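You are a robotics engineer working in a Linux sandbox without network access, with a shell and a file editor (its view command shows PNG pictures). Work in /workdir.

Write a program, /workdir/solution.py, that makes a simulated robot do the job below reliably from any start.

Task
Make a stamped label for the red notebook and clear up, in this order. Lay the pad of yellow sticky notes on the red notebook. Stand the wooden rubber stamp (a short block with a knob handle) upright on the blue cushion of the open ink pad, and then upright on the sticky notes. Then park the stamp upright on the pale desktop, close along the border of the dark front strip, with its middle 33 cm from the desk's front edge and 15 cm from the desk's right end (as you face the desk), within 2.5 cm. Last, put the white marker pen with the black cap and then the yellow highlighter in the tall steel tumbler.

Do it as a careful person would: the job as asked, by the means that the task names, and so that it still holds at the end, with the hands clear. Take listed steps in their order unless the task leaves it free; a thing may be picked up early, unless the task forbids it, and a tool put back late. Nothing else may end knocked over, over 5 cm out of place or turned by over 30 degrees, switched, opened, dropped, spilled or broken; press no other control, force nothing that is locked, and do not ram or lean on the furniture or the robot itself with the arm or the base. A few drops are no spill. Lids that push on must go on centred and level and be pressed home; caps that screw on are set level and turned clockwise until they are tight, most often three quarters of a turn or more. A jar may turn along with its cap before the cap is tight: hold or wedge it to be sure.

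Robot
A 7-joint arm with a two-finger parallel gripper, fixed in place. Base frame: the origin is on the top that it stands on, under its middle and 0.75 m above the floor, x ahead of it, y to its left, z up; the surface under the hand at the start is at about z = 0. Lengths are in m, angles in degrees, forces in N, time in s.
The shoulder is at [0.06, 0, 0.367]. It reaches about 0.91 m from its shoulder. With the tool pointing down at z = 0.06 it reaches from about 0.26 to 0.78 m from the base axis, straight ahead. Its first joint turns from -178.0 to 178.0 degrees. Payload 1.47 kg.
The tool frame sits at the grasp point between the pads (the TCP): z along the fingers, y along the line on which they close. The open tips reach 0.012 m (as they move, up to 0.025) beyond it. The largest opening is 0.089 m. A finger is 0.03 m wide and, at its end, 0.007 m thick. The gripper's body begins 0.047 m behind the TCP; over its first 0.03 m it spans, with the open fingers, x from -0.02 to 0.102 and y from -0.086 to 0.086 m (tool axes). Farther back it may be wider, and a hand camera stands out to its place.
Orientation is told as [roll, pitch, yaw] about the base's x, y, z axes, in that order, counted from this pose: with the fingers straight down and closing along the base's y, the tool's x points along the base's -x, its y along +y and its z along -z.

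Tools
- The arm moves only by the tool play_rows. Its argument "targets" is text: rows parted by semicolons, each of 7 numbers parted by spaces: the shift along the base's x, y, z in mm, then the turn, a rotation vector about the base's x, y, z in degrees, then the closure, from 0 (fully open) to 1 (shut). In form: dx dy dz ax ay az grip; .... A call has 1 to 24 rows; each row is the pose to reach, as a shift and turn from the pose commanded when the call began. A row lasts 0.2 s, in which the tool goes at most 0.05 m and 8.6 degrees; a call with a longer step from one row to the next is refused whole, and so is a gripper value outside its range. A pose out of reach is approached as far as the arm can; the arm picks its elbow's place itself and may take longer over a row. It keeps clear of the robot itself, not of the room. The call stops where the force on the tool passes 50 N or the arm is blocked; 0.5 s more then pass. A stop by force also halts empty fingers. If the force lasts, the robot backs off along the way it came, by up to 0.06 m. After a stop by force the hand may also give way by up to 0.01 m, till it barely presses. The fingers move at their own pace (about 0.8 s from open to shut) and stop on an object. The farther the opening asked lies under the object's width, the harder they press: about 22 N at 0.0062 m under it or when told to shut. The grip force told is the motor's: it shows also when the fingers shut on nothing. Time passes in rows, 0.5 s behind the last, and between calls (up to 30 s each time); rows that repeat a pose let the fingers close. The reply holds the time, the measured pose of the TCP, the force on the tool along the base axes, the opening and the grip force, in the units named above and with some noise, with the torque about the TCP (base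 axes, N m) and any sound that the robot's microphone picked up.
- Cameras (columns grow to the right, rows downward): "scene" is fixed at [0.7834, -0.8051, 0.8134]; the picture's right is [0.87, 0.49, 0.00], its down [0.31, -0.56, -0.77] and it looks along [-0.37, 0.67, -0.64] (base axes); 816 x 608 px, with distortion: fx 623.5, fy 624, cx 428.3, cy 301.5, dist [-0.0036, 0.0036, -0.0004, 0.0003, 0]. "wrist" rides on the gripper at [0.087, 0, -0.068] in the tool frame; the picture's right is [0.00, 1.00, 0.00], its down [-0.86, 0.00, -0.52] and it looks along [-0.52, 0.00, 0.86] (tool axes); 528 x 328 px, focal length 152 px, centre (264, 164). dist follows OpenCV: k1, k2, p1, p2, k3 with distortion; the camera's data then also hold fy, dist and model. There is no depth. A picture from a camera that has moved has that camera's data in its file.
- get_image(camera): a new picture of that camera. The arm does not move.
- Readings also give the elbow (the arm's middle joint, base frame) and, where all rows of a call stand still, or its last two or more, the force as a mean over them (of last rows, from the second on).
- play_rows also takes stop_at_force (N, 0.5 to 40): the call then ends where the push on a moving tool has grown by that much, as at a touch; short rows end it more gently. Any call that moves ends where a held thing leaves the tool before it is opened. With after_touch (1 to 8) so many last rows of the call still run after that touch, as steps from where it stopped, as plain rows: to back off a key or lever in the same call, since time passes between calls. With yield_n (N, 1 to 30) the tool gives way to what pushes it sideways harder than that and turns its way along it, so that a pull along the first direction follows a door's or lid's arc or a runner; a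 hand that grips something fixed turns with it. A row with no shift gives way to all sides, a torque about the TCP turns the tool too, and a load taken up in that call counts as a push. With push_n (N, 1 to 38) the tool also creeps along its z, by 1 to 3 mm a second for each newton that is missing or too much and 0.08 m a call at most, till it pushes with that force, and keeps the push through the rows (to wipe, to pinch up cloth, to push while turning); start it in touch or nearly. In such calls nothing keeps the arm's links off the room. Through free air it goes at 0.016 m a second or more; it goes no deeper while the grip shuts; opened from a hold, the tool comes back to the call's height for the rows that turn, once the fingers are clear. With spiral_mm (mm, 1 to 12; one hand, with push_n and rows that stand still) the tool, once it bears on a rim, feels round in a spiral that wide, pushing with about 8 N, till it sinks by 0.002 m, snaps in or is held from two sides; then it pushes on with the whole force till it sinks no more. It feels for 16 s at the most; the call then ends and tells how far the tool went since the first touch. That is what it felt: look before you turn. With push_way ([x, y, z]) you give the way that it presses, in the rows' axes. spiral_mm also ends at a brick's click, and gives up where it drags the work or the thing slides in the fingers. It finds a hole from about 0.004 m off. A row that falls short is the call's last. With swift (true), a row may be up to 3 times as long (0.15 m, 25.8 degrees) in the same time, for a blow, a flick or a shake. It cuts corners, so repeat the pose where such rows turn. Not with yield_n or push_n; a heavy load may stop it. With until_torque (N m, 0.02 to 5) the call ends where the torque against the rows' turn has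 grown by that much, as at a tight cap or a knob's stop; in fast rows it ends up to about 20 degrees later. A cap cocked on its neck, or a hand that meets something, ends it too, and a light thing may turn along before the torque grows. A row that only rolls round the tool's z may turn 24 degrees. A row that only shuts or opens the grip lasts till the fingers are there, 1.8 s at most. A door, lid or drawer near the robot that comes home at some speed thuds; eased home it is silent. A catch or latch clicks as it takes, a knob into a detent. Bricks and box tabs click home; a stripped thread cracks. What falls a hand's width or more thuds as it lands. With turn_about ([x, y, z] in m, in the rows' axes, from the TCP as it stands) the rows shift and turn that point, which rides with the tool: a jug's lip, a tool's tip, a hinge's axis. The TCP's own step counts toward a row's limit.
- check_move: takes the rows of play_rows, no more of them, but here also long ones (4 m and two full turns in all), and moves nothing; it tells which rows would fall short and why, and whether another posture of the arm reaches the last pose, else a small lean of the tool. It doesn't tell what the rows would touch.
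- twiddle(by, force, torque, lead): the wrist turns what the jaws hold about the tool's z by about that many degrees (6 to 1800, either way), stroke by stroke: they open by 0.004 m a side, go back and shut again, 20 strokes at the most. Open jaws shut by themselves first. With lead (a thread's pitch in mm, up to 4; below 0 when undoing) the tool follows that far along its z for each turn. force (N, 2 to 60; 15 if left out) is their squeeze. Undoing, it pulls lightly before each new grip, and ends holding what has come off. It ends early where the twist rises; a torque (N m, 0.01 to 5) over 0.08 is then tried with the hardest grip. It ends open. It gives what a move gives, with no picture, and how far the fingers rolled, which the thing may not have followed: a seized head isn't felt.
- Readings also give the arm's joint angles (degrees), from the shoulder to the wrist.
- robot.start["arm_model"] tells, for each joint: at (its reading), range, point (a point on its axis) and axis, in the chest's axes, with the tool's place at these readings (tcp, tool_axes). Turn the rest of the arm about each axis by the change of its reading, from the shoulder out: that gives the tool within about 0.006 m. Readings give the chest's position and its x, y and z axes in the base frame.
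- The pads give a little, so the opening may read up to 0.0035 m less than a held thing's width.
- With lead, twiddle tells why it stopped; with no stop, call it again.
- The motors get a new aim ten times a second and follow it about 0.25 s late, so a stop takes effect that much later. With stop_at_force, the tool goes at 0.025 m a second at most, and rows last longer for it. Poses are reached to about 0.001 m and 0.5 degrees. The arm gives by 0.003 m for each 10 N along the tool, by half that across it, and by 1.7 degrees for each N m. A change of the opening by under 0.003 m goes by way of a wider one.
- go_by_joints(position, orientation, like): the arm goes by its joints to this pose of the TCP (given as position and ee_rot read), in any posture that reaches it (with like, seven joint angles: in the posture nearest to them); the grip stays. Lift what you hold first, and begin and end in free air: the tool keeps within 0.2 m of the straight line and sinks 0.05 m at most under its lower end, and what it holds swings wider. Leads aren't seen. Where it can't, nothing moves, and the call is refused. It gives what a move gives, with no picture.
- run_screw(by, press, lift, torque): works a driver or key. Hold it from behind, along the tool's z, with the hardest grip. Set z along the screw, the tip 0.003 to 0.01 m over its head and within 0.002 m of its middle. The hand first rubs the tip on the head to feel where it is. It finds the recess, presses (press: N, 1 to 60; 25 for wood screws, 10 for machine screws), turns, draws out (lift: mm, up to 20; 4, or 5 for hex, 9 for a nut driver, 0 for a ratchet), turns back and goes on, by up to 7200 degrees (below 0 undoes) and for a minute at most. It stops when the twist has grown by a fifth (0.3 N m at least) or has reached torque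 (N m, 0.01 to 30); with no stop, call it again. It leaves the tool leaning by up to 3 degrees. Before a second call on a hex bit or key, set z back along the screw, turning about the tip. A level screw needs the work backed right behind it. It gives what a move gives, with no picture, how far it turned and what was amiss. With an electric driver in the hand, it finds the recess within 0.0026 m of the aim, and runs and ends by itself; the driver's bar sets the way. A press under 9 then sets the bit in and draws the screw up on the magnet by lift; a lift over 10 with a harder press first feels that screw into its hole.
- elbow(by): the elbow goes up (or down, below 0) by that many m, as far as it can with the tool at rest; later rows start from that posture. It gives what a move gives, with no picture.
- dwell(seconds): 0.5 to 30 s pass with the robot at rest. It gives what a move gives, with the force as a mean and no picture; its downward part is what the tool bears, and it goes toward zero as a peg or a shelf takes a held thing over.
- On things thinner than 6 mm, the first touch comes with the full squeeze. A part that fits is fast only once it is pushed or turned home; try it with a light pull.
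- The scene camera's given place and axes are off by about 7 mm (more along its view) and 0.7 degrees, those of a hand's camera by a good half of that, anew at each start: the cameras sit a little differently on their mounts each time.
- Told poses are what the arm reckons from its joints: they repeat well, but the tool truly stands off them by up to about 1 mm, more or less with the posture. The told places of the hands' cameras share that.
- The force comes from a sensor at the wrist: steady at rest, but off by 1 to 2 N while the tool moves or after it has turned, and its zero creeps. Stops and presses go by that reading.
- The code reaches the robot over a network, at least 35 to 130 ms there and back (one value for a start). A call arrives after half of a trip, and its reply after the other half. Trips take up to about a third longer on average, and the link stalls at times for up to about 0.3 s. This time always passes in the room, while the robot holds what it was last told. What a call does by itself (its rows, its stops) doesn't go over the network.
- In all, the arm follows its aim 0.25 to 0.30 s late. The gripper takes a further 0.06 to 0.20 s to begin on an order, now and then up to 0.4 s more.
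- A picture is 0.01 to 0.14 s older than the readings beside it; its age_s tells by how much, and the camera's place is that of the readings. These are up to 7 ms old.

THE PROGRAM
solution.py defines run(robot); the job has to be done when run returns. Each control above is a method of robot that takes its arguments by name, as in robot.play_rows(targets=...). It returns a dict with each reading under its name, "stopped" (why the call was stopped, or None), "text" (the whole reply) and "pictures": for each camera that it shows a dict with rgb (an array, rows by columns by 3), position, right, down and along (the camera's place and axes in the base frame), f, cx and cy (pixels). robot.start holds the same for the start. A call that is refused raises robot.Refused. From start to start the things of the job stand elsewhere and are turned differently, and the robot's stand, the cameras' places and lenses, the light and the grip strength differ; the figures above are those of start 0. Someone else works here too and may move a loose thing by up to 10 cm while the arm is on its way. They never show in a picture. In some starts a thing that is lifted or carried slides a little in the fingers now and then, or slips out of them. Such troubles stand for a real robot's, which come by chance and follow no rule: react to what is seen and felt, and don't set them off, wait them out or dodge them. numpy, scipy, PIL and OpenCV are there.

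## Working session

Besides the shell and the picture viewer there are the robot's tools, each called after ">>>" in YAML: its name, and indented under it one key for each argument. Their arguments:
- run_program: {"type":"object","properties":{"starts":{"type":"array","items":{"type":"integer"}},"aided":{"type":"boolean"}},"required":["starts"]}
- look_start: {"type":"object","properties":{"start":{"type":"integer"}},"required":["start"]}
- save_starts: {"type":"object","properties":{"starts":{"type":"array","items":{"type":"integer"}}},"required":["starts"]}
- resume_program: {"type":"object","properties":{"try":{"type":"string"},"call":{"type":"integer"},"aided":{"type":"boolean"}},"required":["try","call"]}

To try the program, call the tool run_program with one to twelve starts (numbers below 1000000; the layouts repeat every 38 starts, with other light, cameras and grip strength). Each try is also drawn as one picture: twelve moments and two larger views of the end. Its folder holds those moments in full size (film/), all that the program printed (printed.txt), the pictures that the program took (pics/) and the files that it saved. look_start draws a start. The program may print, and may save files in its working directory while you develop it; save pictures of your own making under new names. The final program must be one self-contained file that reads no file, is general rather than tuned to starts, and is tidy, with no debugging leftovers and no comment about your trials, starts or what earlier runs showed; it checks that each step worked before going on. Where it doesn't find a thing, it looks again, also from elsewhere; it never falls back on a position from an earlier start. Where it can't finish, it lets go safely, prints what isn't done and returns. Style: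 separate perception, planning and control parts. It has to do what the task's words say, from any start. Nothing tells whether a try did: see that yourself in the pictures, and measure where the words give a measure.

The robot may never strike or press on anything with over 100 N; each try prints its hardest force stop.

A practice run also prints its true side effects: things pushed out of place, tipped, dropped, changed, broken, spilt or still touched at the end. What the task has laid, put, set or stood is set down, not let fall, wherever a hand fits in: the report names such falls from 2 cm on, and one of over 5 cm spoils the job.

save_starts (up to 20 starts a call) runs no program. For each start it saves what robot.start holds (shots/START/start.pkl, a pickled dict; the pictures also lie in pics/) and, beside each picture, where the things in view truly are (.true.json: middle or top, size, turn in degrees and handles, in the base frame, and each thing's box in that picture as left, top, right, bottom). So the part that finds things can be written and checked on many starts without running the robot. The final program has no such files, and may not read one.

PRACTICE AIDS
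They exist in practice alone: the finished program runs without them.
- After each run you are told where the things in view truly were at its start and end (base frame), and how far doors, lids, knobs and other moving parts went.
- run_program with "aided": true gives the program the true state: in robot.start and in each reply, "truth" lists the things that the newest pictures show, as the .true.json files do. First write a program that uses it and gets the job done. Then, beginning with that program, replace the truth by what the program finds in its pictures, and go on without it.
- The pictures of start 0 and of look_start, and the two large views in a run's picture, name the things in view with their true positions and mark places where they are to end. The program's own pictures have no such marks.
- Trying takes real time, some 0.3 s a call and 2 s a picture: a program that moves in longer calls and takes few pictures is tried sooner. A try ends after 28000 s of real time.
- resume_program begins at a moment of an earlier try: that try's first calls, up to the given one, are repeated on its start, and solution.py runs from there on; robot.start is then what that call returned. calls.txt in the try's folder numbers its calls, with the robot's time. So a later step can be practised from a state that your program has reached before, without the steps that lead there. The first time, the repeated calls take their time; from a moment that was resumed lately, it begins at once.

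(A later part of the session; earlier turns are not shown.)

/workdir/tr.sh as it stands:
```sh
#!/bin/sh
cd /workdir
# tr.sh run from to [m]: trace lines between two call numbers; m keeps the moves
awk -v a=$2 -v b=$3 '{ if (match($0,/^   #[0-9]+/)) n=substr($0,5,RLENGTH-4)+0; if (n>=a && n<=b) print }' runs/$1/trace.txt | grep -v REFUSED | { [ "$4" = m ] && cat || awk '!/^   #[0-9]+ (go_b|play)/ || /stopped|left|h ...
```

>>> run_program:
  starts: [158,159,160,161,162,163,164,165,166,167]
  aided: true

```text
start 158: the program ran to its end; ended at 401 s after 247 calls; force stops 0; side effects: cell was pushed out of place; picture: runs/032_start158/film.png
truly, at the start (base frame, m): sticky notes middle [0.84, -0.233, 0.005], turned -35.0 degrees; notebook middle [0.642, -0.182, 0.007], turned 174.0 degrees; rubber stamp middle [0.783, -0.077, 0.039], turned 0.0 degrees; ink pad top [0.609, 0.074, 0.014], turned -164.0 degrees; desk right wing top [0.1, 0.02, 0.0], turned 0.0 degrees; marker pen middle [0.231, -0.015, 0.009], turned 64.0 degrees; steel tumbler middle [0.337, 0.128, 0.08], turned 37.0 degrees; highlighter middle [0.278, -0.16, 0.009], turned 96.0 degrees; disc writer lid middle [0.19, 0.293, 0.048], turned to -0.0 degrees (shut 0.0, open 100.0); disc write button middle [0.244, 0.2, 0.032], slid to -0.0 (shut 0.0, open 0.002)
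truly, at the end (base frame, m): sticky notes middle [0.638, -0.183, 0.018], turned 4.0 degrees; notebook middle [0.642, -0.182, 0.007], turned 174.0 degrees; rubber stamp middle [0.799, -0.061, 0.039], turned 179.0 degrees; ink pad top [0.608, 0.074, 0.014], turned -164.0 degrees; desk right wing top [0.1, 0.02, 0.0], turned 0.0 degrees; steel tumbler middle [0.337, 0.128, 0.08], turned 37.0 degrees
truly, parts that move: disc writer lid turns from 0 (shut) to 100 (open) degrees: -0 at the start, -0 to -0 on the way, -0 at the end; disc write button slides from 0 (shut) to 2 (open) mm: -0 at the start, -0 to -0 on the way, -0 at the end; black disc case lid turns from 0 (shut) to 170 (open) degrees: -0 at the start, -0 to -0 on the way, -0 at the end; right charger spring contact slides from 0 (shut) to 4 (open) mm: -0 at the start, -0 to -0 on the way, -0 at the end; white disc case lid turns from 0 (shut) to 170 (open) degrees: -0 at the start, -0 to -0 on the way, -0 at the end; left charger spring contact slides from 0 (shut) to 4 (open) mm: -0 at the start, -0 to -0 on the way, -0 at the end

start 159: the program ran to its end; ended at 412 s after 246 calls; force stops 0; side effects: ink pad was pushed out of place; picture: runs/032_start159/film.png
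truly, at the start (base frame, m): sticky notes middle [0.754, -0.308, 0.005], turned -128.0 degrees; notebook middle [0.45, -0.2, 0.007], turned 0.0 degrees; rubber stamp middle [0.75, -0.078, 0.039], turned 0.0 degrees; ink pad top [0.789, 0.107, 0.014], turned 114.0 degrees; marker pen middle [0.433, 0.017, 0.009], turned -27.0 degrees; steel tumbler middle [0.248, 0.098, 0.08], turned -46.0 degrees; highlighter middle [0.32, -0.203, 0.009], turned -121.0 degrees
truly, at the end (base frame, m): sticky notes middle [0.455, -0.201, 0.018], turned 0.0 degrees; notebook middle [0.45, -0.2, 0.007], turned 0.0 degrees; rubber stamp middle [0.753, -0.06, 0.039], turned 0.0 degrees; ink pad top [0.744, 0.038, 0.014], turned 115.0 degrees; marker pen middle [0.239, 0.107, 0.071], turned 158.0 degrees; steel tumbler middle [0.248, 0.098, 0.08], turned -46.0 degrees
truly, parts that move: black disc case lid turns from 0 (shut) to 170 (open) degrees: -0 at the start, -0 to -0 on the way, -0 at the end; right charger spring contact slides from 0 (shut) to 4 (open) mm: -0 at the start, -0 to -0 on the way, -0 at the end; white disc case lid turns from 0 (shut) to 170 (open) degrees: -0 at the start, -0 to -0 on the way, -0 at the end; disc write button slides from 0 (shut) to 2 (open) mm: -0 at the start, -0 to -0 on the way, -0 at the end; disc writer lid turns from 0 (shut) to 100 (open) degrees: -0 at the start, -0 to -0 on the way, -0 at the end; left charger spring contact slides from 0 (shut) to 4 (open) mm: -0 at the start, -0 to -0 on the way, -0 at the end

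start 160: the program ran to its end; ended at 406 s after 245 calls; force stops 0; side effects: none; picture: runs/032_start160/film.png
truly, at the start (base frame, m): sticky notes middle [0.599, -0.182, 0.005], turned 0.0 degrees; notebook middle [0.562, -0.339, 0.007], turned 89.0 degrees; rubber stamp middle [0.655, -0.09, 0.039], turned 0.0 degrees; ink pad top [0.623, 0.02, 0.014], turned -84.0 degrees; desk right wing top [0.1, 0.02, 0.0], turned 0.0 degrees; marker pen middle [0.342, -0.015, 0.009], turned -140.0 degrees; steel tumbler middle [0.496, 0.079, 0.08], turned 106.0 degrees; highlighter middle [0.304, 0.091, 0.009], turned 157.0 degrees
truly, at the end (base frame, m): sticky notes middle [0.563, -0.34, 0.018], turned -1.0 degrees; notebook middle [0.562, -0.339, 0.007], turned 89.0 degrees; rubber stamp middle [0.807, -0.058, 0.039], turned -10.0 degrees; ink pad top [0.623, 0.02, 0.014], turned -84.0 degrees; desk right wing top [0.1, 0.02, 0.0], turned 0.0 degrees; steel tumbler middle [0.496, 0.079, 0.08], turned 106.0 degrees
truly, parts that move: right charger spring contact slides from 0 (shut) to 4 (open) mm: -0 at the start, -0 to -0 on the way, -0 at the end; disc write button slides from 0 (shut) to 2 (open) mm: -0 at the start, -0 to -0 on the way, -0 at the end; black disc case lid turns from 0 (shut) to 170 (open) degrees: -0 at the start, -0 to -0 on the way, -0 at the end; white disc case lid turns from 0 (shut) to 170 (open) degrees: -0 at the start, -0 to -0 on the way, -0 at the end; left charger spring contact slides from 0 (shut) to 4 (open) mm: -0 at the start, -0 to -0 on the way, -0 at the end; disc writer lid turns from 0 (shut) to 100 (open) degrees: -0 at the start, -0 to -0 on the way, -0 at the end

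start 161: the program ran to its end; ended at 458 s after 271 calls; force stops 0; side effects: none; picture: runs/032_start161/film.png
truly, at the start (base frame, m): sticky notes middle [0.82, -0.206, 0.005], turned -128.0 degrees; notebook middle [0.622, -0.32, 0.007], turned -82.0 degrees; rubber stamp middle [0.957, -0.023, 0.039], turned 0.0 degrees; ink pad top [0.769, 0.009, 0.014], turned 109.0 degrees; desk right wing top [0.2, 0.02, 0.0], turned 0.0 degrees; marker pen middle [0.254, -0.047, 0.009], turned 35.0 degrees; steel tumbler middle [0.443, 0.112, 0.08], turned 32.0 degrees; highlighter middle [0.588, -0.161, 0.009], turned -41.0 degrees
truly, at the end (base frame, m): sticky notes middle [0.623, -0.322, 0.018], turned 178.0 degrees; notebook middle [0.622, -0.32, 0.007], turned -82.0 degrees; rubber stamp middle [0.902, -0.059, 0.039], turned 0.0 degrees; ink pad top [0.769, 0.003, 0.014], turned 109.0 degrees; desk right wing top [0.2, 0.02, 0.0], turned 0.0 degrees; marker pen middle [0.432, 0.118, 0.071], turned -13.0 degrees; steel tumbler middle [0.443, 0.112, 0.08], turned 32.0 degrees; highlighter middle [0.426, 0.102, 0.065], turned 155.0 degrees
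truly, parts that move: disc write button slides from 0 (shut) to 2 (open) mm: -0 at the start, -0 to -0 on the way, -0 at the end; left charger spring contact slides from 0 (shut) to 4 (open) mm: -0 at the start, -0 to -0 on the way, -0 at the end; right charger spring contact slides from 0 (shut) to 4 (open) mm: -0 at the start, -0 to -0 on the way, -0 at the end; disc writer lid turns from 0 (shut) to 100 (open) degrees: -0 at the start, -0 to -0 on the way, -0 at the end; black disc case lid turns from 0 (shut) to 170 (open) degrees: -0 at the start, -0 to -0 on the way, -0 at the end; white disc case lid turns from 0 (shut) to 170 (open) degrees: -0 at the start, -0 to -0 on the way, -0 at the end

start 162: the program ran to its end; ended at 295 s after 182 calls; force stops 0; side effects: none; picture: runs/032_start162/film.png
truly, at the start (base frame, m): sticky notes middle [0.805, -0.359, 0.005], turned -90.0 degrees; notebook middle [0.476, -0.148, 0.007], turned -74.0 degrees; rubber stamp middle [0.871, -0.23, 0.039], turned 0.0 degrees; ink pad top [0.689, 0.094, 0.014], turned -135.0 degrees; marker pen middle [0.205, -0.085, 0.009], turned 173.0 degrees; steel tumbler middle [0.452, 0.098, 0.08], turned 97.0 degrees; highlighter middle [0.428, -0.009, 0.009], turned -3.0 degrees; disc write button middle [0.244, 0.2, 0.032], slid to -0.0 (shut 0.0, open 0.002); rechargeable cell middle [0.467, 0.199, 0.007], turned -6.0 degrees; left charger spring contact middle [0.382, 0.306, 0.02], slid to -0.0 (shut 0.0, open 0.004); disc writer lid middle [0.19, 0.293, 0.048], turned to -0.0 degrees (shut 0.0, open 100.0); rechargeable cell middle [0.488, 0.184, 0.007], turned 5.0 degrees; right charger spring contact middle [0.418, 0.306, 0.02], slid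 to -0.0 (shut 0.0, open 0.004); battery charger middle [0.4, 0.289, 0.012], turned 0.0 degrees
truly, at the end (base frame, m): sticky notes middle [0.476, -0.152, 0.018], turned -64.0 degrees; notebook middle [0.476, -0.148, 0.007], turned -74.0 degrees; rubber stamp middle [0.8, -0.059, 0.039], turned 180.0 degrees; ink pad top [0.689, 0.093, 0.014], turned -135.0 degrees; desk right wing top [0.1, 0.02, 0.0], turned 0.0 degrees; steel tumbler middle [0.452, 0.098, 0.08], turned 97.0 degrees
truly, parts that move: disc write button slides from 0 (shut) to 2 (open) mm: -0 at the start, -0 to -0 on the way, -0 at the end; left charger spring contact slides from 0 (shut) to 4 (open) mm: -0 at the start, -0 to -0 on the way, -0 at the end; disc writer lid turns from 0 (shut) to 100 (open) degrees: -0 at the start, -0 to -0 on the way, -0 at the end; right charger spring contact slides from 0 (shut) to 4 (open) mm: -0 at the start, -0 to -0 on the way, -0 at the end; black disc case lid turns from 0 (shut) to 170 (open) degrees: -0 at the start, -0 to -0 on the way, -0 at the end; white disc case lid turns from 0 (shut) to 170 (open) degrees: -0 at the start, -0 to -0 on the way, -0 at the end

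start 163: the program ran to its end; ended at 310 s after 175 calls; force stops 0; side effects: none; picture: runs/032_start163/film.png
truly, at the start (base frame, m): sticky notes middle [0.821, -0.36, 0.005], turned -127.0 degrees; notebook middle [0.418, -0.323, 0.007], turned 79.0 degrees; rubber stamp middle [0.616, -0.021, 0.039], turned 0.0 degrees; ink pad top [0.727, 0.06, 0.014], turned 21.0 degrees; marker pen middle [0.484, -0.074, 0.009], turned -35.0 degrees; steel tumbler middle [0.233, 0.078, 0.08], turned -92.0 degrees; highlighter middle [0.233, -0.047, 0.009], turned -40.0 degrees; disc write button middle [0.244, 0.2, 0.032], slid to -0.0 (shut 0.0, open 0.002); rechargeable cell middle [0.467, 0.199, 0.007], turned -6.0 degrees; left charger spring contact middle [0.382, 0.306, 0.02], slid to -0.0 (shut 0.0, open 0.004); rechargeable cell middle [0.488, 0.184, 0.007], turned 5.0 degrees; right charger spring contact middle [0.418, 0.306, 0.02], slid to -0.0 (shut 0.0, open 0.004); battery charger middle [0.4, 0.289, 0.012], turned 0.0 degrees; disc writer lid middle [0.19, 0.293, 0.048], turned to -0.0 degrees (shut 0.0, open 100.0); rechargeable cell middle [0.523, 0.21, 0.007], turned -9.0 degrees; disc writer middle [0.19, 0.286, 0.022], turned 0.0 degrees
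truly, at the end (base frame, m): sticky notes middle [0.419, -0.321, 0.018], turned -21.0 degrees; notebook middle [0.418, -0.323, 0.007], turned 79.0 degrees; rubber stamp middle [0.799, -0.059, 0.039], turned 0.0 degrees; ink pad top [0.727, 0.06, 0.014], turned 22.0 degrees; desk right wing top [0.1, 0.02, 0.0], turned 0.0 degrees; marker pen middle [0.24, 0.072, 0.072], turned 132.0 degrees; steel tumbler middle [0.233, 0.078, 0.08], turned -93.0 degrees
truly, parts that move: disc write button slides from 0 (shut) to 2 (open) mm: -0 at the start, -0 to -0 on the way, -0 at the end; left charger spring contact slides from 0 (shut) to 4 (open) mm: -0 at the start, -0 to -0 on the way, -0 at the end; right charger spring contact slides from 0 (shut) to 4 (open) mm: -0 at the start, -0 to -0 on the way, -0 at the end; disc writer lid turns from 0 (shut) to 100 (open) degrees: -0 at the start, -0 to -0 on the way, -0 at the end; black disc case lid turns from 0 (shut) to 170 (open) degrees: -0 at the start, -0 to -0 on the way, -0 at the end; white disc case lid turns from 0 (shut) to 170 (open) degrees: -0 at the start, -0 to -0 on the way, -0 at the end; copy button slides from 0 (shut) to 2 (open) mm: -0 at the start, -0 to -0 on the way, -0 at the end

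start 164: the program ran to its end; ended at 652 s after 494 calls; force stops 0; side effects: vacuum cup tipped; vacuum cup was pushed out of place; picture: runs/032_start164/film.png
truly, at the start (base frame, m): sticky notes middle [0.602, -0.358, 0.005], turned 177.0 degrees; notebook middle [0.458, -0.158, 0.007], turned -178.0 degrees; rubber stamp middle [0.7, -0.126, 0.039], turned 0.0 degrees; ink pad top [0.64, 0.076, 0.014], turned 169.0 degrees; marker pen middle [0.262, 0.003, 0.009], turned -8.0 degrees; steel tumbler middle [0.321, 0.138, 0.08], turned 140.0 degrees; highlighter middle [0.091, -0.21, 0.009], turned -152.0 degrees
truly, at the end (base frame, m): sticky notes middle [0.456, -0.159, 0.018], turned -178.0 degrees; notebook middle [0.458, -0.158, 0.007], turned -178.0 degrees; rubber stamp middle [0.751, -0.06, 0.039], turned 180.0 degrees; ink pad top [0.64, 0.075, 0.014], turned 169.0 degrees; steel tumbler middle [0.214, 0.101, 0.035], turned 68.0 degrees; highlighter middle [0.325, 0.195, 0.008], turned 137.0 degrees
truly, parts that move: black disc case lid turns from 0 (shut) to 170 (open) degrees: -0 at the start, -0 to -0 on the way, -0 at the end; right charger spring contact slides from 0 (shut) to 4 (open) mm: -0 at the start, -0 to -0 on the way, -0 at the end; white disc case lid turns from 0 (shut) to 170 (open) degrees: -0 at the start, -0 to -0 on the way, -0 at the end; disc write button slides from 0 (shut) to 2 (open) mm: -0 at the start, -0 to -0 on the way, -0 at the end; disc writer lid turns from 0 (shut) to 100 (open) degrees: -0 at the start, -0 to -0 on the way, -0 at the end; left charger spring contact slides from 0 (shut) to 4 (open) mm: -0 at the start, -0 to -0 on the way, -0 at the end
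Not done: put the highlighter in the tumbler.

start 165: the program ran to its end; ended at 594 s after 349 calls; force stops 0; side effects: none; picture: runs/032_start165/film.png
truly, at the start (base frame, m): sticky notes middle [0.856, -0.221, 0.005], turned -175.0 degrees; notebook middle [0.501, -0.139, 0.007], turned -52.0 degrees; rubber stamp middle [0.689, -0.168, 0.039], turned 0.0 degrees; ink pad top [0.814, 0.04, 0.014], turned 46.0 degrees; desk right wing top [0.1, 0.02, 0.0], turned 0.0 degrees; marker pen middle [0.25, 0.114, 0.009], turned 165.0 degrees; steel tumbler middle [0.546, 0.077, 0.08], turned -42.0 degrees; highlighter middle [0.227, -0.057, 0.009], turned -58.0 degrees
truly, at the end (base frame, m): sticky notes middle [0.504, -0.141, 0.018], turned -151.0 degrees; notebook middle [0.501, -0.139, 0.007], turned -52.0 degrees; rubber stamp middle [0.797, -0.057, 0.039], turned 179.0 degrees; ink pad top [0.815, 0.04, 0.014], turned 46.0 degrees; desk right wing top [0.1, 0.02, 0.0], turned 0.0 degrees; marker pen middle [0.56, 0.079, 0.071], turned -171.0 degrees; steel tumbler middle [0.546, 0.077, 0.08], turned -42.0 degrees; highlighter middle [0.532, 0.09, 0.065], turned 117.0 degrees
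truly, parts that move: right charger spring contact slides from 0 (shut) to 4 (open) mm: -0 at the start, -0 to -0 on the way, -0 at the end; disc write button slides from 0 (shut) to 2 (open) mm: -0 at the start, -0 to -0 on the way, -0 at the end; black disc case lid turns from 0 (shut) to 170 (open) degrees: -0 at the start, -0 to -0 on the way, -0 at the end; white disc case lid turns from 0 (shut) to 170 (open) degrees: -0 at the start, -0 to -0 on the way, -0 at the end; disc writer lid turns from 0 (shut) to 100 (open) degrees: -0 at the start, -0 to -0 on the way, -0 at the end; left charger spring contact slides from 0 (shut) to 4 (open) mm: -0 at the start, -0 to -0 on the way, -0 at the end

start 166: the program ran to its end; ended at 305 s after 187 calls; force stops 0; side effects: none; picture: runs/032_start166/film.png
truly, at the start (base frame, m): sticky notes middle [0.772, -0.213, 0.005], turned 65.0 degrees; notebook middle [0.486, -0.261, 0.007], turned 133.0 degrees; rubber stamp middle [0.843, -0.119, 0.039], turned 0.0 degrees; ink pad top [0.621, -0.045, 0.014], turned -85.0 degrees; marker pen middle [0.222, 0.099, 0.009], turned -4.0 degrees; steel tumbler middle [0.637, 0.127, 0.08], turned -35.0 degrees; highlighter middle [0.25, -0.361, 0.009], turned 175.0 degrees
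truly, at the end (base frame, m): sticky notes middle [0.481, -0.262, 0.018], turned -47.0 degrees; notebook middle [0.486, -0.261, 0.007], turned 133.0 degrees; rubber stamp middle [0.8, -0.06, 0.039], turned 179.0 degrees; ink pad top [0.62, -0.045, 0.014], turned -85.0 degrees; desk right wing top [0.1, 0.02, 0.0], turned 0.0 degrees; marker pen middle [0.643, 0.137, 0.072], turned 61.0 degrees; steel tumbler middle [0.637, 0.127, 0.08], turned -35.0 degrees
truly, parts that move: right charger spring contact slides from 0 (shut) to 4 (open) mm: -0 at the start, -0 to -0 on the way, -0 at the end; disc write button slides from 0 (shut) to 2 (open) mm: -0 at the start, -0 to -0 on the way, -0 at the end; black disc case lid turns from 0 (shut) to 170 (open) degrees: -0 at the start, -0 to -0 on the way, -0 at the end; white disc case lid turns from 0 (shut) to 170 (open) degrees: -0 at the start, -0 to -0 on the way, -0 at the end; disc writer lid turns from 0 (shut) to 100 (open) degrees: -0 at the start, -0 to -0 on the way, -0 at the end; left charger spring contact slides from 0 (shut) to 4 (open) mm: -0 at the start, -0 to -0 on the way, -0 at the end

start 167: the program ran to its end; ended at 459 s after 286 calls; force stops 0; side effects: none; picture: runs/032_start167/film.png
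truly, at the start (base frame, m): sticky notes middle [0.889, -0.098, 0.005], turned -21.0 degrees; notebook middle [0.571, -0.195, 0.007], turned -171.0 degrees; rubber stamp middle [0.836, -0.26, 0.039], turned 0.0 degrees; ink pad top [0.8, 0.035, 0.014], turned 89.0 degrees; desk right wing top [0.1, 0.02, 0.0], turned 0.0 degrees; marker pen middle [0.396, 0.113, 0.009], turned -177.0 degrees; steel tumbler middle [0.505, -0.013, 0.08], turned 115.0 degrees; highlighter middle [0.247, -0.228, 0.009], turned -79.0 degrees
truly, at the end (base frame, m): sticky notes middle [0.569, -0.198, 0.018], turned -171.0 degrees; notebook middle [0.571, -0.195, 0.007], turned -171.0 degrees; rubber stamp middle [0.804, -0.056, 0.039], turned -10.0 degrees; ink pad top [0.8, 0.035, 0.014], turned 89.0 degrees; desk right wing top [0.1, 0.02, 0.0], turned 0.0 degrees; marker pen middle [0.517, -0.011, 0.072], turned 22.0 degrees; steel tumbler middle [0.505, -0.013, 0.08], turned 115.0 degrees; highlighter middle [0.497, 0.002, 0.065], turned -134.0 degrees
truly, parts that move: right charger spring contact slides from 0 (shut) to 4 (open) mm: -0 at the start, -0 to -0 on the way, -0 at the end; disc write button slides from 0 (shut) to 2 (open) mm: -0 at the start, -0 to -0 on the way, -0 at the end; black disc case lid turns from 0 (shut) to 170 (open) degrees: -0 at the start, -0 to -0 on the way, -0 at the end; white disc case lid turns from 0 (shut) to 170 (open) degrees: -0 at the start, -0 to -0 on the way, -0 at the end; disc writer lid turns from 0 (shut) to 100 (open) degrees: -0 at the start, -0 to -0 on the way, -0 at the end; left charger spring contact slides from 0 (shut) to 4 (open) mm: -0 at the start, -0 to -0 on the way, -0 at the end
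```

```bash
cd /workdir && for s in 158 159 164; do echo == $s; grep -n "STEP\|Trouble\|CHAOS\|MOVED\|changed\|heard" runs/032_start$s/trace.txt | sed 's/q\[[^]]*\]//' | cut -c1-150 | head -48; done
```

```text
== 158
7:STEP sticky notes notebook 107
25:   CHAOS drop sticky notes [ 0.678 -0.193  0.088]
29:Trouble: the sticky notes slipped out of the fingers.
52:   #44 play t86.7 p[637, -178, 38] F[-0.2, -0.4, 0.3] g75.9/25  stopped in row 8: the force on the tool changed by as much a 
57:STEP rubber stamp ink pad 238
74:   CHAOS drop rubber stamp [0.606 0.074 0.136]
78:Trouble: the rubber stamp slipped out of the fingers.
100:   #80 play t140.9 p[607, 76, 85] F[0.1, 0.3, 0.1] g29.1/26  stopped in row 10: the force on the tool changed by as much  
105:STEP rubber stamp sticky notes 357
125:   #100 play t172.6 p[638, -182, 94] F[-0.1, -0.1, 0.4] g29.1/26  stopped in row 12: the force on the tool changed by as much  
130:STEP rubber stamp None 426
150:   #120 play t204.8 p[799, -61, 68] F[0.3, 0.3, 0.3] g28.9/26  stopped in row 12: the force on the tool changed by as much  
155:STEP marker pen steel tumbler 487
181:   CHAOS drop marker pen [0.414 0.063 0.221]
182:   #142 play t240.7 p[415, 47, 221] F[-0.1, 0.0, -0.9] g88.9/0   {'heard': 'thud'}
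185:Trouble: the marker pen slipped out of the fingers.
191:   changed 0.0000
220:   changed 0.0615
221:STEP highlighter steel tumbler 635
238:Trouble: the highlighter slipped out of the fingers.
256:Trouble: the highlighter slipped out of the fingers.
276:   CHAOS drop highlighter [ 0.312 -0.113  0.138]
280:Trouble: the highlighter slipped out of the fingers.
285:   changed 0.0000
321:   changed 0.0219
== 159
7:STEP sticky notes notebook 102
28:   #28 play t66.6 p[455, -194, 37] F[0.1, -0.1, 0.3] g75.9/28  stopped in row 9: the force on the tool changed by as much a 
33:STEP rubber stamp ink pad 190
53:   #48 play t96.3 p[790, 106, 84] F[0.5, 0.5, 0.5] g28.7/28  stopped in row 11: the force on the tool changed by as much  
58:STEP rubber stamp sticky notes 247
75:   CHAOS drop rubber stamp [ 0.713 -0.03   0.12 ]
79:Trouble: the rubber stamp slipped out of the fingers.
97:   MOVED ink pad [0.794 0.107 0.014] 115.0 -> [0.789 0.111 0.014] 115.0
110:   MOVED ink pad [0.789 0.111 0.014] 115.0 -> [0.792 0.105 0.014] 105.0
112:   MOVED ink pad [0.792 0.105 0.014] 105.0 -> [0.792 0.104 0.056] 104.0
116:   MOVED ink pad [0.792 0.104 0.056] 104.0 -> [0.744 0.038 0.014] 115.0
123:   #98 play t186.0 p[481, -202, 85] F[-0.1, 0.1, 0.9] g28.0/28  stopped in row 12: the force on the tool changed by as much  
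128:STEP rubber stamp None 418
148:   #118 play t221.2 p[752, -60, 69] F[-0.1, -0.1, 0.2] g28.7/28  stopped in row 11: the force on the tool changed by as much  
153:STEP marker pen steel tumbler 487
174:   CHAOS drop marker pen [0.336 0.072 0.283]
175:   #137 play t255.5 p[350, 64, 284] F[-1.1, -2.0, -1.0] g88.9/0   {'heard': 'thud'}
178:Trouble: the marker pen slipped out of the fingers.
184:   changed 0.0002
238:   changed 0.1401
239:STEP highlighter steel tumbler 650
258:   CHAOS drop highlighter [ 0.43  -0.086  0.204]
259:   #185 play t343.0 p[445, -84, 203] F[-0.2, -0.3, -0.2] g88.9/0   {'heard': 'thud'}
262:Trouble: the highlighter slipped out of the fingers.
267:   changed 0.0000
291:   #209 play t384.5 p[255, 104, 242] F[0.0, 0.0, 1.4] g15.7/28  stopped in row 5: the force on the tool changed by as much a 
308:   changed 0.0402
== 164
7:STEP sticky notes notebook 134
27:   #27 play t67.0 p[457, -160, 32] F[-0.4, -0.2, -0.1] g75.9/25  stopped in row 10: the force on the tool changed by as much  
32:STEP rubber stamp ink pad 212
49:   CHAOS drop rubber stamp [0.661 0.031 0.13 ]
53:Trouble: the rubber stamp slipped out of the fingers.
80:   #67 play t129.9 p[637, 56, 84] F[-0.1, 0.0, 0.6] g29.1/25  stopped in row 9: the force on the tool changed by as much a 
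85:STEP rubber stamp sticky notes 334
105:   #87 play t163.1 p[456, -160, 94] F[0.0, 0.3, 0.3] g29.1/25  stopped in row 11: the force on the tool changed by as much  
110:STEP rubber stamp None 398
130:   #107 play t191.2 p[750, -58, 71] F[0.3, 0.0, -0.1] g28.8/24  stopped in row 10: the force on the tool changed by as much  
135:STEP marker pen steel tumbler 454
168:   CHAOS drop marker pen [0.359 0.157 0.302]
169:   #134 play t239.4 p[356, 173, 302] F[2.2, 2.5, -1.3] g88.5/0   {'heard': 'thud'}
172:Trouble: the marker pen slipped out of the fingers.
177:   changed 0.0515
178:STEP highlighter steel tumbler 532
213:   CHAOS drop highlighter [0.376 0.137 0.34 ]
214:   #158 play t279.9 p[362, 144, 341] F[-3.0, 2.0, 0.8] g88.5/0   {'heard': 'thud'}
217:Trouble: the highlighter slipped out of the fingers.
222:   changed 0.0000
236:   #172 play t308.4 p[286, 234, 41] F[0.1, 0.1, 0.1] g36.1/0  stopped in row 4: the force on the tool changed by as much a 
240:   MOVED marker pen [0.333 0.152 0.072] -126.0 -> [0.255 0.196 0.041] 145.0
241:   MOVED steel tumbler [0.321 0.138 0.08 ] 140.0 -> [0.255 0.191 0.065] 118.0
249:   MOVED marker pen [0.255 0.196 0.041] 145.0 -> [0.223 0.107 0.012] 157.0
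250:   MOVED steel tumbler [0.255 0.191 0.065] 118.0 -> [0.214 0.104 0.036] 68.0
251:   #180 play t322.2 p[300, 233, 50] F[-0.7, -0.4, 0.4] g35.6/0  stopped in row 4: the force on the tool changed by as much a 
261:   #187 play t335.4 p[294, 224, 39] F[-0.8, 0.1, 0.9] g36.1/0  stopped in row 4: the force on the tool changed by as much a 
271:   #194 play t348.6 p[295, 235, 45] F[0.3, 0.4, -0.1] g36.1/0  stopped in row 4: the force on the tool changed by as much a 
281:   #201 play t359.0 p[300, 232, 51] F[-0.7, -0.5, 1.8] g35.6/0  stopped in row 4: the force on the tool changed by as much a 
291:   #208 play t369.4 p[315, 218, 54] F[-0.2, -0.8, 2.2] g36.1/0  stopped in row 4: the force on the tool changed by as much a 
296:Trouble: can't get hold of the highlighter.
315:Trouble: can't find the steel tumbler.
333:Trouble: can't find the steel tumbler.
351:Trouble: can't find the steel tumbler.
373:Trouble: can't find the steel tumbler.
395:Trouble: can't find the steel tumbler.
413:Trouble: can't find the steel tumbler.
431:Trouble: can't find the steel tumbler.
449:Trouble: can't find the steel tumbler.
```

```bash
cd /workdir && ./tr.sh 032_start164 158 180 m | sed 's/ q\[[^]]*\]//' | cut -c1-150; echo; ./tr.sh 032_start159 62 92 m | sed 's/ q\[[^]]*\]//' | cut -c1-150
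```

```text
#158 play t279.9 p[362,144,341] F[-3.0,2.0,0.8] g88.5/0  {'heard': 'thud'}
#159 play t281.7 p[362,144,340] F[-3.1,2.1,0.9] g0.0/18  
#160 play t283.0 p[362,144,340] F[-3.2,1.9,0.9] g36.1/0  
Trouble: the highlighter slipped out of the fingers.
withdraw 
find steel tumbler
#161 go_b t287.0 p[345,92,261] F[-1.2,-0.1,1.0] g36.1/0 dq1  
#162 look w 0.1s steel  e[0,-1,-1] y11/140 t1/0
changed 0.0000
find highlighter
#163 go_b t288.9 p[398,80,157] F[-2.2,-0.4,0.8] g36.1/0 dq2  
adopt highlighter e[1,-1,2] y136/136 t1/108
#164 look w 0.6s highli e[1,-1,2] y136/136 t1/108
#165 go_b t292.9 p[421,208,189] F[-0.6,0.0,-0.4] g36.1/0 dq4  
#166 go_b t296.2 p[296,235,128] F[0.0,-0.7,-0.1] g36.1/0 dq5  
#167 look w 0.5s highli e[1,0,1] y136/136 t0/108
approach highlighter
#168 go_b t302.8 p[260,258,136] F[0.8,-0.9,0.1] g36.1/0 dq2  
#169 go_b t303.7 p[261,257,86] F[0.4,-0.9,0.2] g36.1/0 dq1  
#170 look w 0.4s highli e[1,0,-1] y136/136 t2/108
grasp highlighter
#171 play t305.1 p[262,258,85] F[0.6,-0.7,0.0] g36.1/0  
#172 play t308.4 p[286,234,41] F[0.1,0.1,0.1] g36.1/0 stopped in row 4
#173 play t309.6 p[261,258,85] F[0.2,0.1,0.1] g36.1/0  
find highlighter
#174 go_b t310.8 p[262,258,135] F[0.2,0.1,0.0] g36.1/0 dq2  
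MOVED marker pen [0.333 0.152 0.072] -126.0 -> [0.255 0.196 0.041] 145.0
MOVED steel tumbler [0.321 0.138 0.08 ] 140.0 -> [0.255 0.191 0.065] 118.0
#175 go_b t315.4 p[297,236,126] F[-0.6,0.5,0.4] g36.1/0 dq1  
#176 look w 0.3s highli e[1,0,-2] y136/137 t0/108
approach highlighter
#177 go_b t317.9 p[297,250,97] F[-0.7,0.7,-0.2] g36.1/0 dq2  
#178 look w 0.3s highli e[1,0,-1] y136/137 t1/108
grasp highlighter
#179 play t319.1 p[298,249,98] F[-1.0,0.6,-0.3] g36.1/0  
MOVED marker pen [0.255 0.196 0.041] 145.0 -> [0.223 0.107 0.012] 157.0
MOVED steel tumbler [0.255 0.191 0.065] 118.0 -> [0.214 0.104 0.036] 68.0
#180 play t322.2 p[300,233,50] F[-0.7,-0.4,0.4] g35.6/0 stopped in row 4

#62 look w 0.3s rubber e[-1,1,-3] y-66/-66 t5/1
bring 
#63 go_b t117.6 p[713,-30,120] F[0.1,0.5,-0.6] g29.0/27 dq2  
CHAOS drop rubber stamp [ 0.713 -0.03   0.12 ]
#64 play t119.0 p[728,-23,120] F[-0.3,0.5,-0.2] g88.9/0  
#65 play t120.7 p[728,-23,119] F[-0.2,0.5,0.1] g0.0/22  
#66 play t122.2 p[728,-23,119] F[0.0,0.3,0.0] g61.6/0  
Trouble: the rubber stamp slipped out of the fingers.
withdraw 
#67 play t125.6 p[717,4,183] F[0.2,-0.3,-0.2] g61.6/0  
find rubber stamp
#68 go_b t128.5 p[675,-12,179] F[0.4,-0.4,0.2] g61.6/0 dq0  
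adopt rubber stamp e[0,-4,10] y-165/16 t85/87
#69 look w 1.6s rubber e[0,-4,10] y-165/16 t85/87
#71 look ws 2.8s rubber e[2,-4,6] y-165/16 t86/87
#72 go_b t134.5 p[723,-12,199] F[0.2,0.0,-0.1] g61.6/0 dq0  
#73 look w 1.2s rubber e[2,-4,5] y-165/16 t85/87
approach rubber stamp
#74 play t138.2 p[723,-12,199] F[0.4,-0.3,-0.1] g51.4/0  
#75 go_b t141.4 p[743,104,90] F[0.2,0.5,0.6] g51.4/0 dq2  
#76 look w 1.0s rubber e[2,-2,1] y-165/16 t85/87
grasp rubber stamp
#77 play t143.3 p[742,105,86] F[0.3,0.5,0.4] g51.4/0  
#78 play t146.8 p[756,59,40] F[-0.9,1.0,5.2] g51.4/0  
#79 play t147.6 p[757,58,40] F[-0.5,2.2,8.5] g52.2/1  
MOVED ink pad [0.794 0.107 0.014] 115.0 -> [0.789 0.111 0.014] 115.0
#80 play t149.1 p[737,101,78] F[-0.1,0.2,-0.1] g51.4/0  
#81 play t149.9 p[741,105,86] F[-0.1,-0.3,0.2] g51.4/0  
find rubber stamp
#82 go_b t153.2 p[723,-10,195] F[0.1,-1.0,-0.4] g51.4/0 dq0  
#83 look w 1.2s rubber e[3,-3,1] y-164/17 t85/86
approach rubber stamp
#84 go_b t158.6 p[746,87,100] F[-0.1,-0.5,-0.7] g51.4/0 dq1  
#85 look w 1.8s rubber e[2,-3,1] y-164/17 t85/86
grasp rubber stamp
#86 play t161.3 p[745,88,100] F[0.1,-0.4,-0.4] g51.4/0  
#87 play t164.8 p[756,51,41] F[-0.3,-0.2,0.6] g51.4/0  
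#88 look w 1.4s rubber e[2,-2,1] y-164/17 t85/87
MOVED ink pad [0.789 0.111 0.014] 115.0 -> [0.792 0.105 0.014] 105.0
#89 play t172.0 p[756,52,44] F[0.1,0.1,4.2] g30.4/28  
MOVED ink pad [0.792 0.105 0.014] 105.0 -> [0.792 0.104 0.056] 104.0
#90 play t173.4 p[755,52,85] F[0.3,0.5,-0.8] g30.4/28  
#91 look w 0.5s rubber e[1,-3,-3] y-163/20 t85/89
bring 
MOVED ink pad [0.792 0.104 0.056] 104.0 -> [0.744 0.038 0.014] 115.0
#92 go_b t176.3 p[628,-127,143] F[-0.6,-1.5,-1.0] g28.0/28 dq1  
```

```bash
cd /workdir && cat src/c_plan.py
```

```text
# =============================================================================
# Planning
# =============================================================================

@dataclass
class Load:
    """What rides on the wrist: the hand at some opening and maybe a thing in it."""
    opening: float
    name: str = None
    in_hand: np.ndarray = None

    def held_spheres(self):
        return carried(self.in_hand, thing_spheres(self.name))

    def loosened(self):
        """The load with the fingers opened for letting go."""
        return replace(self, opening=min(self.opening + OPEN_WIDTH[self.name] - HELD_WIDTH[self.name], FULL_OPENING))


@dataclass
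class Station:
    """A working pose, the poses close by for coming and leaving, and the fingers' opening before and after."""
    entry_opening: float
    exit_opening: float
    tool: np.ndarray
    joints: np.ndarray
    entry: np.ndarray
    entry_joints: np.ndarray
    exit: np.ndarray

    def following(self, before, after, turning):
        """The station after the thing that it was planned for has proved to lie a little elsewhere."""
        spin = turn(Z, turning * Rotation.from_matrix(after[:3, :3] @ before[:3, :3].T).as_rotvec()[2])
        motion = pose(after[:3, 3]) @ spin @ pose(-before[:3, 3])
        return replace(self, tool=motion @ self.tool, entry=motion @ self.entry, exit=motion @ self.exit)


def thing_prisms(name, place):
    """The obstacles that a thing makes."""
    length, width, height = SIZE[name]
    top = place[2, 3] + height
    if name == TUMBLER:
        return [Prism(place, (0, 0), width / 2, 0, top, TUMBLER_BORE)]
    if name == CUSHION:
        return [Prism(place, CASE_HALF, 0, 0, top + 0.002),
                Prism(place @ pose(LID_OFFSET * Y), CASE_HALF, 0, 0, place[2, 3] + LID_RIM)]
    if name == NOTEBOOK:
        return [Prism(place, (length / 2 + 0.002, width / 2), 0, 0, top + 0.002)]
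    spheres = carried(place, thing_spheres(name))
    frame = turn(Z, yaw_of(place))
    local = spheres[:, :3] @ frame[:3, :3]
    low, high = (local - spheres[:, 3:]).min(0), (local + spheres[:, 3:]).max(0)
    return [Prism(frame @ pose((low + high) / 2), tuple((high - low)[:2] / 2), 0, 0, high[2])]


def least_gap(spheres, prisms):
    gaps = [(prism.distance(spheres[..., :3]) - spheres[..., 3]).min(-1) for prism in prisms]
    return np.min(gaps, 0)


def shortfall(value, wanted):
    """Cost that is 0 from the wanted value on and 1 at zero."""
    return np.clip(1 - value / wanted, 0, None) ** 2


def cheapest(costs, count):
    """Indices of the lowest finite costs."""
    return np.argsort(costs)[:min(count, np.isfinite(costs).sum())]


class Planner:
    """Rates poses and finds paths among the things that the world model knows.

    Gaps are told in four columns: to the desktop, from the hand to obstacles,
    from the held thing to obstacles, and from the arm to obstacles or itself.
    """

    LEAST_GAPS = np.array([-0.001, 0.002, 0.001, 0.004])
    TRAVEL_GAPS = np.array([0.03, 0.02, 0.02, 0.015])
    SWIVELS = deg([0, -30, 30])
    JOINT_WEIGHTS = np.array([1.0, 1.5, 0.7, 1.0, 0.4, 0.6, 0.25])

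    def __init__(self, arm, world):
        self.arm, self.world = arm, world
        self.random = np.random.default_rng(0)

    def obstacles(self, *ignored):
        """What to keep clear of; fingers may come close to what an ignored thing lies on."""
        places, desk = self.world.places(), self.world.desk
        loose = [centre for name, place in places.items() if name in HELD_WIDTH
                 for centre in apply(place, thing_spheres(name)[:, :3])]
        prisms = STAND + ([desk.clutter(loose)] if desk else [])
        if TUMBLER not in places:
            prisms.append(Prism(pose(), (2, 2), 0, 0, SIZE[TUMBLER][2]))
        bases = {base for name in ignored if name in HELD_WIDTH for base in self.world.beneath(name)}
        for name, place in places.items():
            if name not in ignored:
                prisms += thing_prisms(name, shifted(place, -0.004 * Z) if name in bases else place)
        return prisms

    def _hand_gaps(self, tools, load, prisms):
        hand = carried(tools, hand_spheres(load.opening))
        floor = (hand[..., 2] - hand[..., 3]).min(-1)
        held_gap = np.ones_like(floor)
        if load.name:
            held = carried(tools, load.held_spheres())
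            floor = np.minimum(floor, (held[..., 2] - held[..., 3]).min(-1))
            held_gap = least_gap(held, prisms)
        return np.stack([floor, least_gap(hand, prisms), held_gap], -1)

    def _arm_gap(self, frames, load, prisms):
        links = [carried(frames[..., k, :, :], spheres) for k, spheres in enumerate(LINK_SPHERES)]
        hand = hand_spheres(load.opening)
        hand = hand[hand[:, 3] > 0.01]
        if load.name:
            hand = np.vstack([hand, load.held_spheres()])
        hand = carried(frames[..., 6, :, :], hand)
        moving = np.concatenate(links[1:], -2)
        return np.min([
            least_gap(moving, prisms), (moving[..., 2] - moving[..., 3]).min(-1),
            mutual_gap(np.concatenate(links[:3], -2), np.concatenate(links[4:] + [hand], -2)),
            mutual_gap(np.concatenate(links[3:5], -2), hand) + 0.005], 0)

    def gaps(self, joints, load, prisms):
        frames = self.arm.frames(joints)
        return np.concatenate([self._hand_gaps(frames[..., 6, :, :], load, prisms),
                               self._arm_gap(frames, load, prisms)[..., None]], -1)

    def rate(self, tools, load, prisms):
        """Best posture and its cost for each tool pose; the cost is inf where there is none."""
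        joints, costs = np.full((len(tools), 7), np.nan), np.full(len(tools), np.inf)
        hand = self._hand_gaps(tools, load, prisms)
        free = np.flatnonzero((hand >= self.LEAST_GAPS[:3]).all(1))
        if not len(free):
            return joints, costs
        options, swivels = self.arm.postures(tools[free], self.SWIVELS)
        valid = ~np.isnan(options[..., 0]) & (np.abs(swivels) < deg(70))
        angles = options[valid]
        gap = self._arm_gap(self.arm.frames(angles), load, prisms)
        cost = np.full(valid.shape, np.inf)
        cost[valid] = np.where(gap < self.LEAST_GAPS[3], np.inf, (
            3 * shortfall(gap, 0.05) + 3 * shortfall(self.arm.leeway(angles), deg(25))
            + 3 * shortfall(self.arm.bend(angles), deg(30)) + swivels[valid] ** 2
            + 2 * np.clip(np.abs(angles[:, 4]) - deg(80), 0, None)))
        joints[free] = options[np.arange(len(free)), cost.argmin(1)]
        costs[free] = cost.min(1) + 2 * shortfall(hand[free, 1:], 0.02).sum(1)
        return joints, costs

    def _keeps_clear(self, path, load, prisms, margins):
        """Whether a path keeps its margins; near its ends, the ends' own gaps are allowed."""
        gaps = self.gaps(path, load, prisms)
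        places = self.arm.tool(path)[:, :3, 3]
        needed = np.broadcast_to(margins, gaps.shape)
        for end in (0, -1):
            away = np.linalg.norm(places - places[end], axis=1)[:, None]
            needed = np.minimum(needed, np.minimum(gaps[end] - 0.002, 0.8 * gaps[end]) + 0.08 * away)
        return bool((gaps >= needed).all())

    def line(self, joints, shift, load, prisms):
        """The posture after a straight shift of the tool, or None if that is barred."""
        start, path = self.arm.tool(joints), [joints]
        for part in np.linspace(0, 1, int(np.linalg.norm(shift) / 0.015) + 2)[1:]:
            step = self.arm.nearest(shifted(start, part * shift), path[-1])
            if step is None or np.abs(step - path[-1]).max() > deg(30) or self.arm.leeway(step) < deg(2):
                return None
            path.append(step)
        clear = ((self.gaps(path[-1], load, prisms) >= self.LEAST_GAPS).all()
                 and self._keeps_clear(np.array(path), load, prisms, self.LEAST_GAPS + 0.001))
        return path[-1] if clear else None

    def way_out(self, joints, shifts, load, prisms):
        """The first of some shifts that leads into the open, else the most open one, with its end posture; or None."""
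        best, most_room = None, -np.inf
        for shift in shifts:
            end = self.line(joints, shift, load, prisms)
            room = -np.inf if end is None else self.gaps(end, load, prisms)[1:].min()
            if room > self.TRAVEL_GAPS[1:].min():
                return shift, end
            if room > most_room + 0.003:
                best, most_room = (shift, end), room
        return best

    def _leg_is_free(self, start, end, load, prisms):
        path = np.linspace(start, end, int(np.abs((end - start) * self.JOINT_WEIGHTS).max() / deg(1.2)) + 3)
        if load.name:
            inside = self.world.desk.inset(self.arm.tool(path)[:, :3, 3])
            if inside.min() < min(0.06, inside[0], inside[-1]) - 0.02:
                return False
        return self._keeps_clear(path, load, prisms, self.TRAVEL_GAPS)

    def _detours(self, start, goal):
        """Postures above both ends and on the way between them."""
        postures = []
        for joints in (start, goal, (start + goal) / 2):
            tool = self.arm.tool(joints)
            out = heading(self.arm.outward(tool[:3, 3]))
            reach = (tool[:3, 3] - self.arm.shoulder) @ out
            for rise, draw in itertools.product((0.05, 0.12, 0.22), (0, 0.5)):
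                postures.append(self.arm.nearest(shifted(tool, rise * Z + draw * (0.5 - reach) * out), joints))
            for height in (0.3, 0.45):
                place = (self.arm.shoulder + 0.45 * out) * (1, 1, 0) + height * Z
                ready = self.arm.postures(tool_pose(place, bearing(out))[None], np.zeros(1))[0][0, 0]
                postures.append(np.append(ready[:6], joints[6]))
        return [p for p in postures if p is not None and not np.isnan(p).any()]

    def _escape(self, joints, load, prisms):
        """Postures, each a short step from the last, that lead from a tight place into the open."""
        postures = []
        for _ in range(10):
            steps = joints + self.random.normal(0, deg(3), (120, 7)) / np.sqrt(self.JOINT_WEIGHTS)
            room = np.column_stack([self.gaps(steps, load, prisms) / self.TRAVEL_GAPS, self.arm.leeway(steps) / deg(3)])
            best = np.log(np.clip(room, 1e-6, (8, 3, 3, 3, 3))).sum(1).argmax()
            joints = steps[best]
            postures.append(joints)
            if room[best, :3].min() > 3:
                break
        return postures

    def route(self, start, goal, load, prisms):
        """Postures that lead from start to goal by straight joint moves, or None."""
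        if self._leg_is_free(start, goal, load, prisms):
            return [goal]
        nodes, tested = [start, goal], {(0, 1): False}
        extra = self._detours(start, goal)
        needed = np.minimum(self.TRAVEL_GAPS, 0.7 * self.gaps(np.array(nodes), load, prisms).min(0))
        for _ in range(3):
            nodes += [p for p in extra if self.arm.leeway(p) > deg(2) and (self.gaps(p, load, prisms) >= needed).all()]
            chain = self._shortest_chain(np.array(nodes), tested, load, prisms)
            if chain:
                return chain
            picks = self.random.integers(len(nodes), size=(20, 2))
            extra = [*(np.array(nodes)[picks].mean(1) + self.random.normal(0, deg(14), (20, 7))),
                     *self._escape(start, load, prisms), *self._escape(goal, load, prisms)]
        return None

    def _shortest_chain(self, nodes, tested, load, prisms):
        """Lazy roadmap search from node 0 to node 1: legs are tested only when they are used."""
        lengths = np.linalg.norm((nodes[:, None] - nodes) * self.JOINT_WEIGHTS, axis=-1) + 0.25
        while True:
            for (a, b), free in tested.items():
                if not free:
                    lengths[a, b] = lengths[b, a] = np.inf
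            total, before = dijkstra(lengths, indices=0, return_predecessors=True)
            if np.isinf(total[1]):
                return None
            chain = [1]
            while chain[0] != 0:
                chain.insert(0, before[chain[0]])
            for leg in (tuple(sorted(pair)) for pair in zip(chain, chain[1:])):
                if leg not in tested:
                    tested[leg] = self._leg_is_free(nodes[leg[0]], nodes[leg[1]], load, prisms)
                if not tested[leg]:
                    break
            else:
                return list(nodes[chain[1:]])
```

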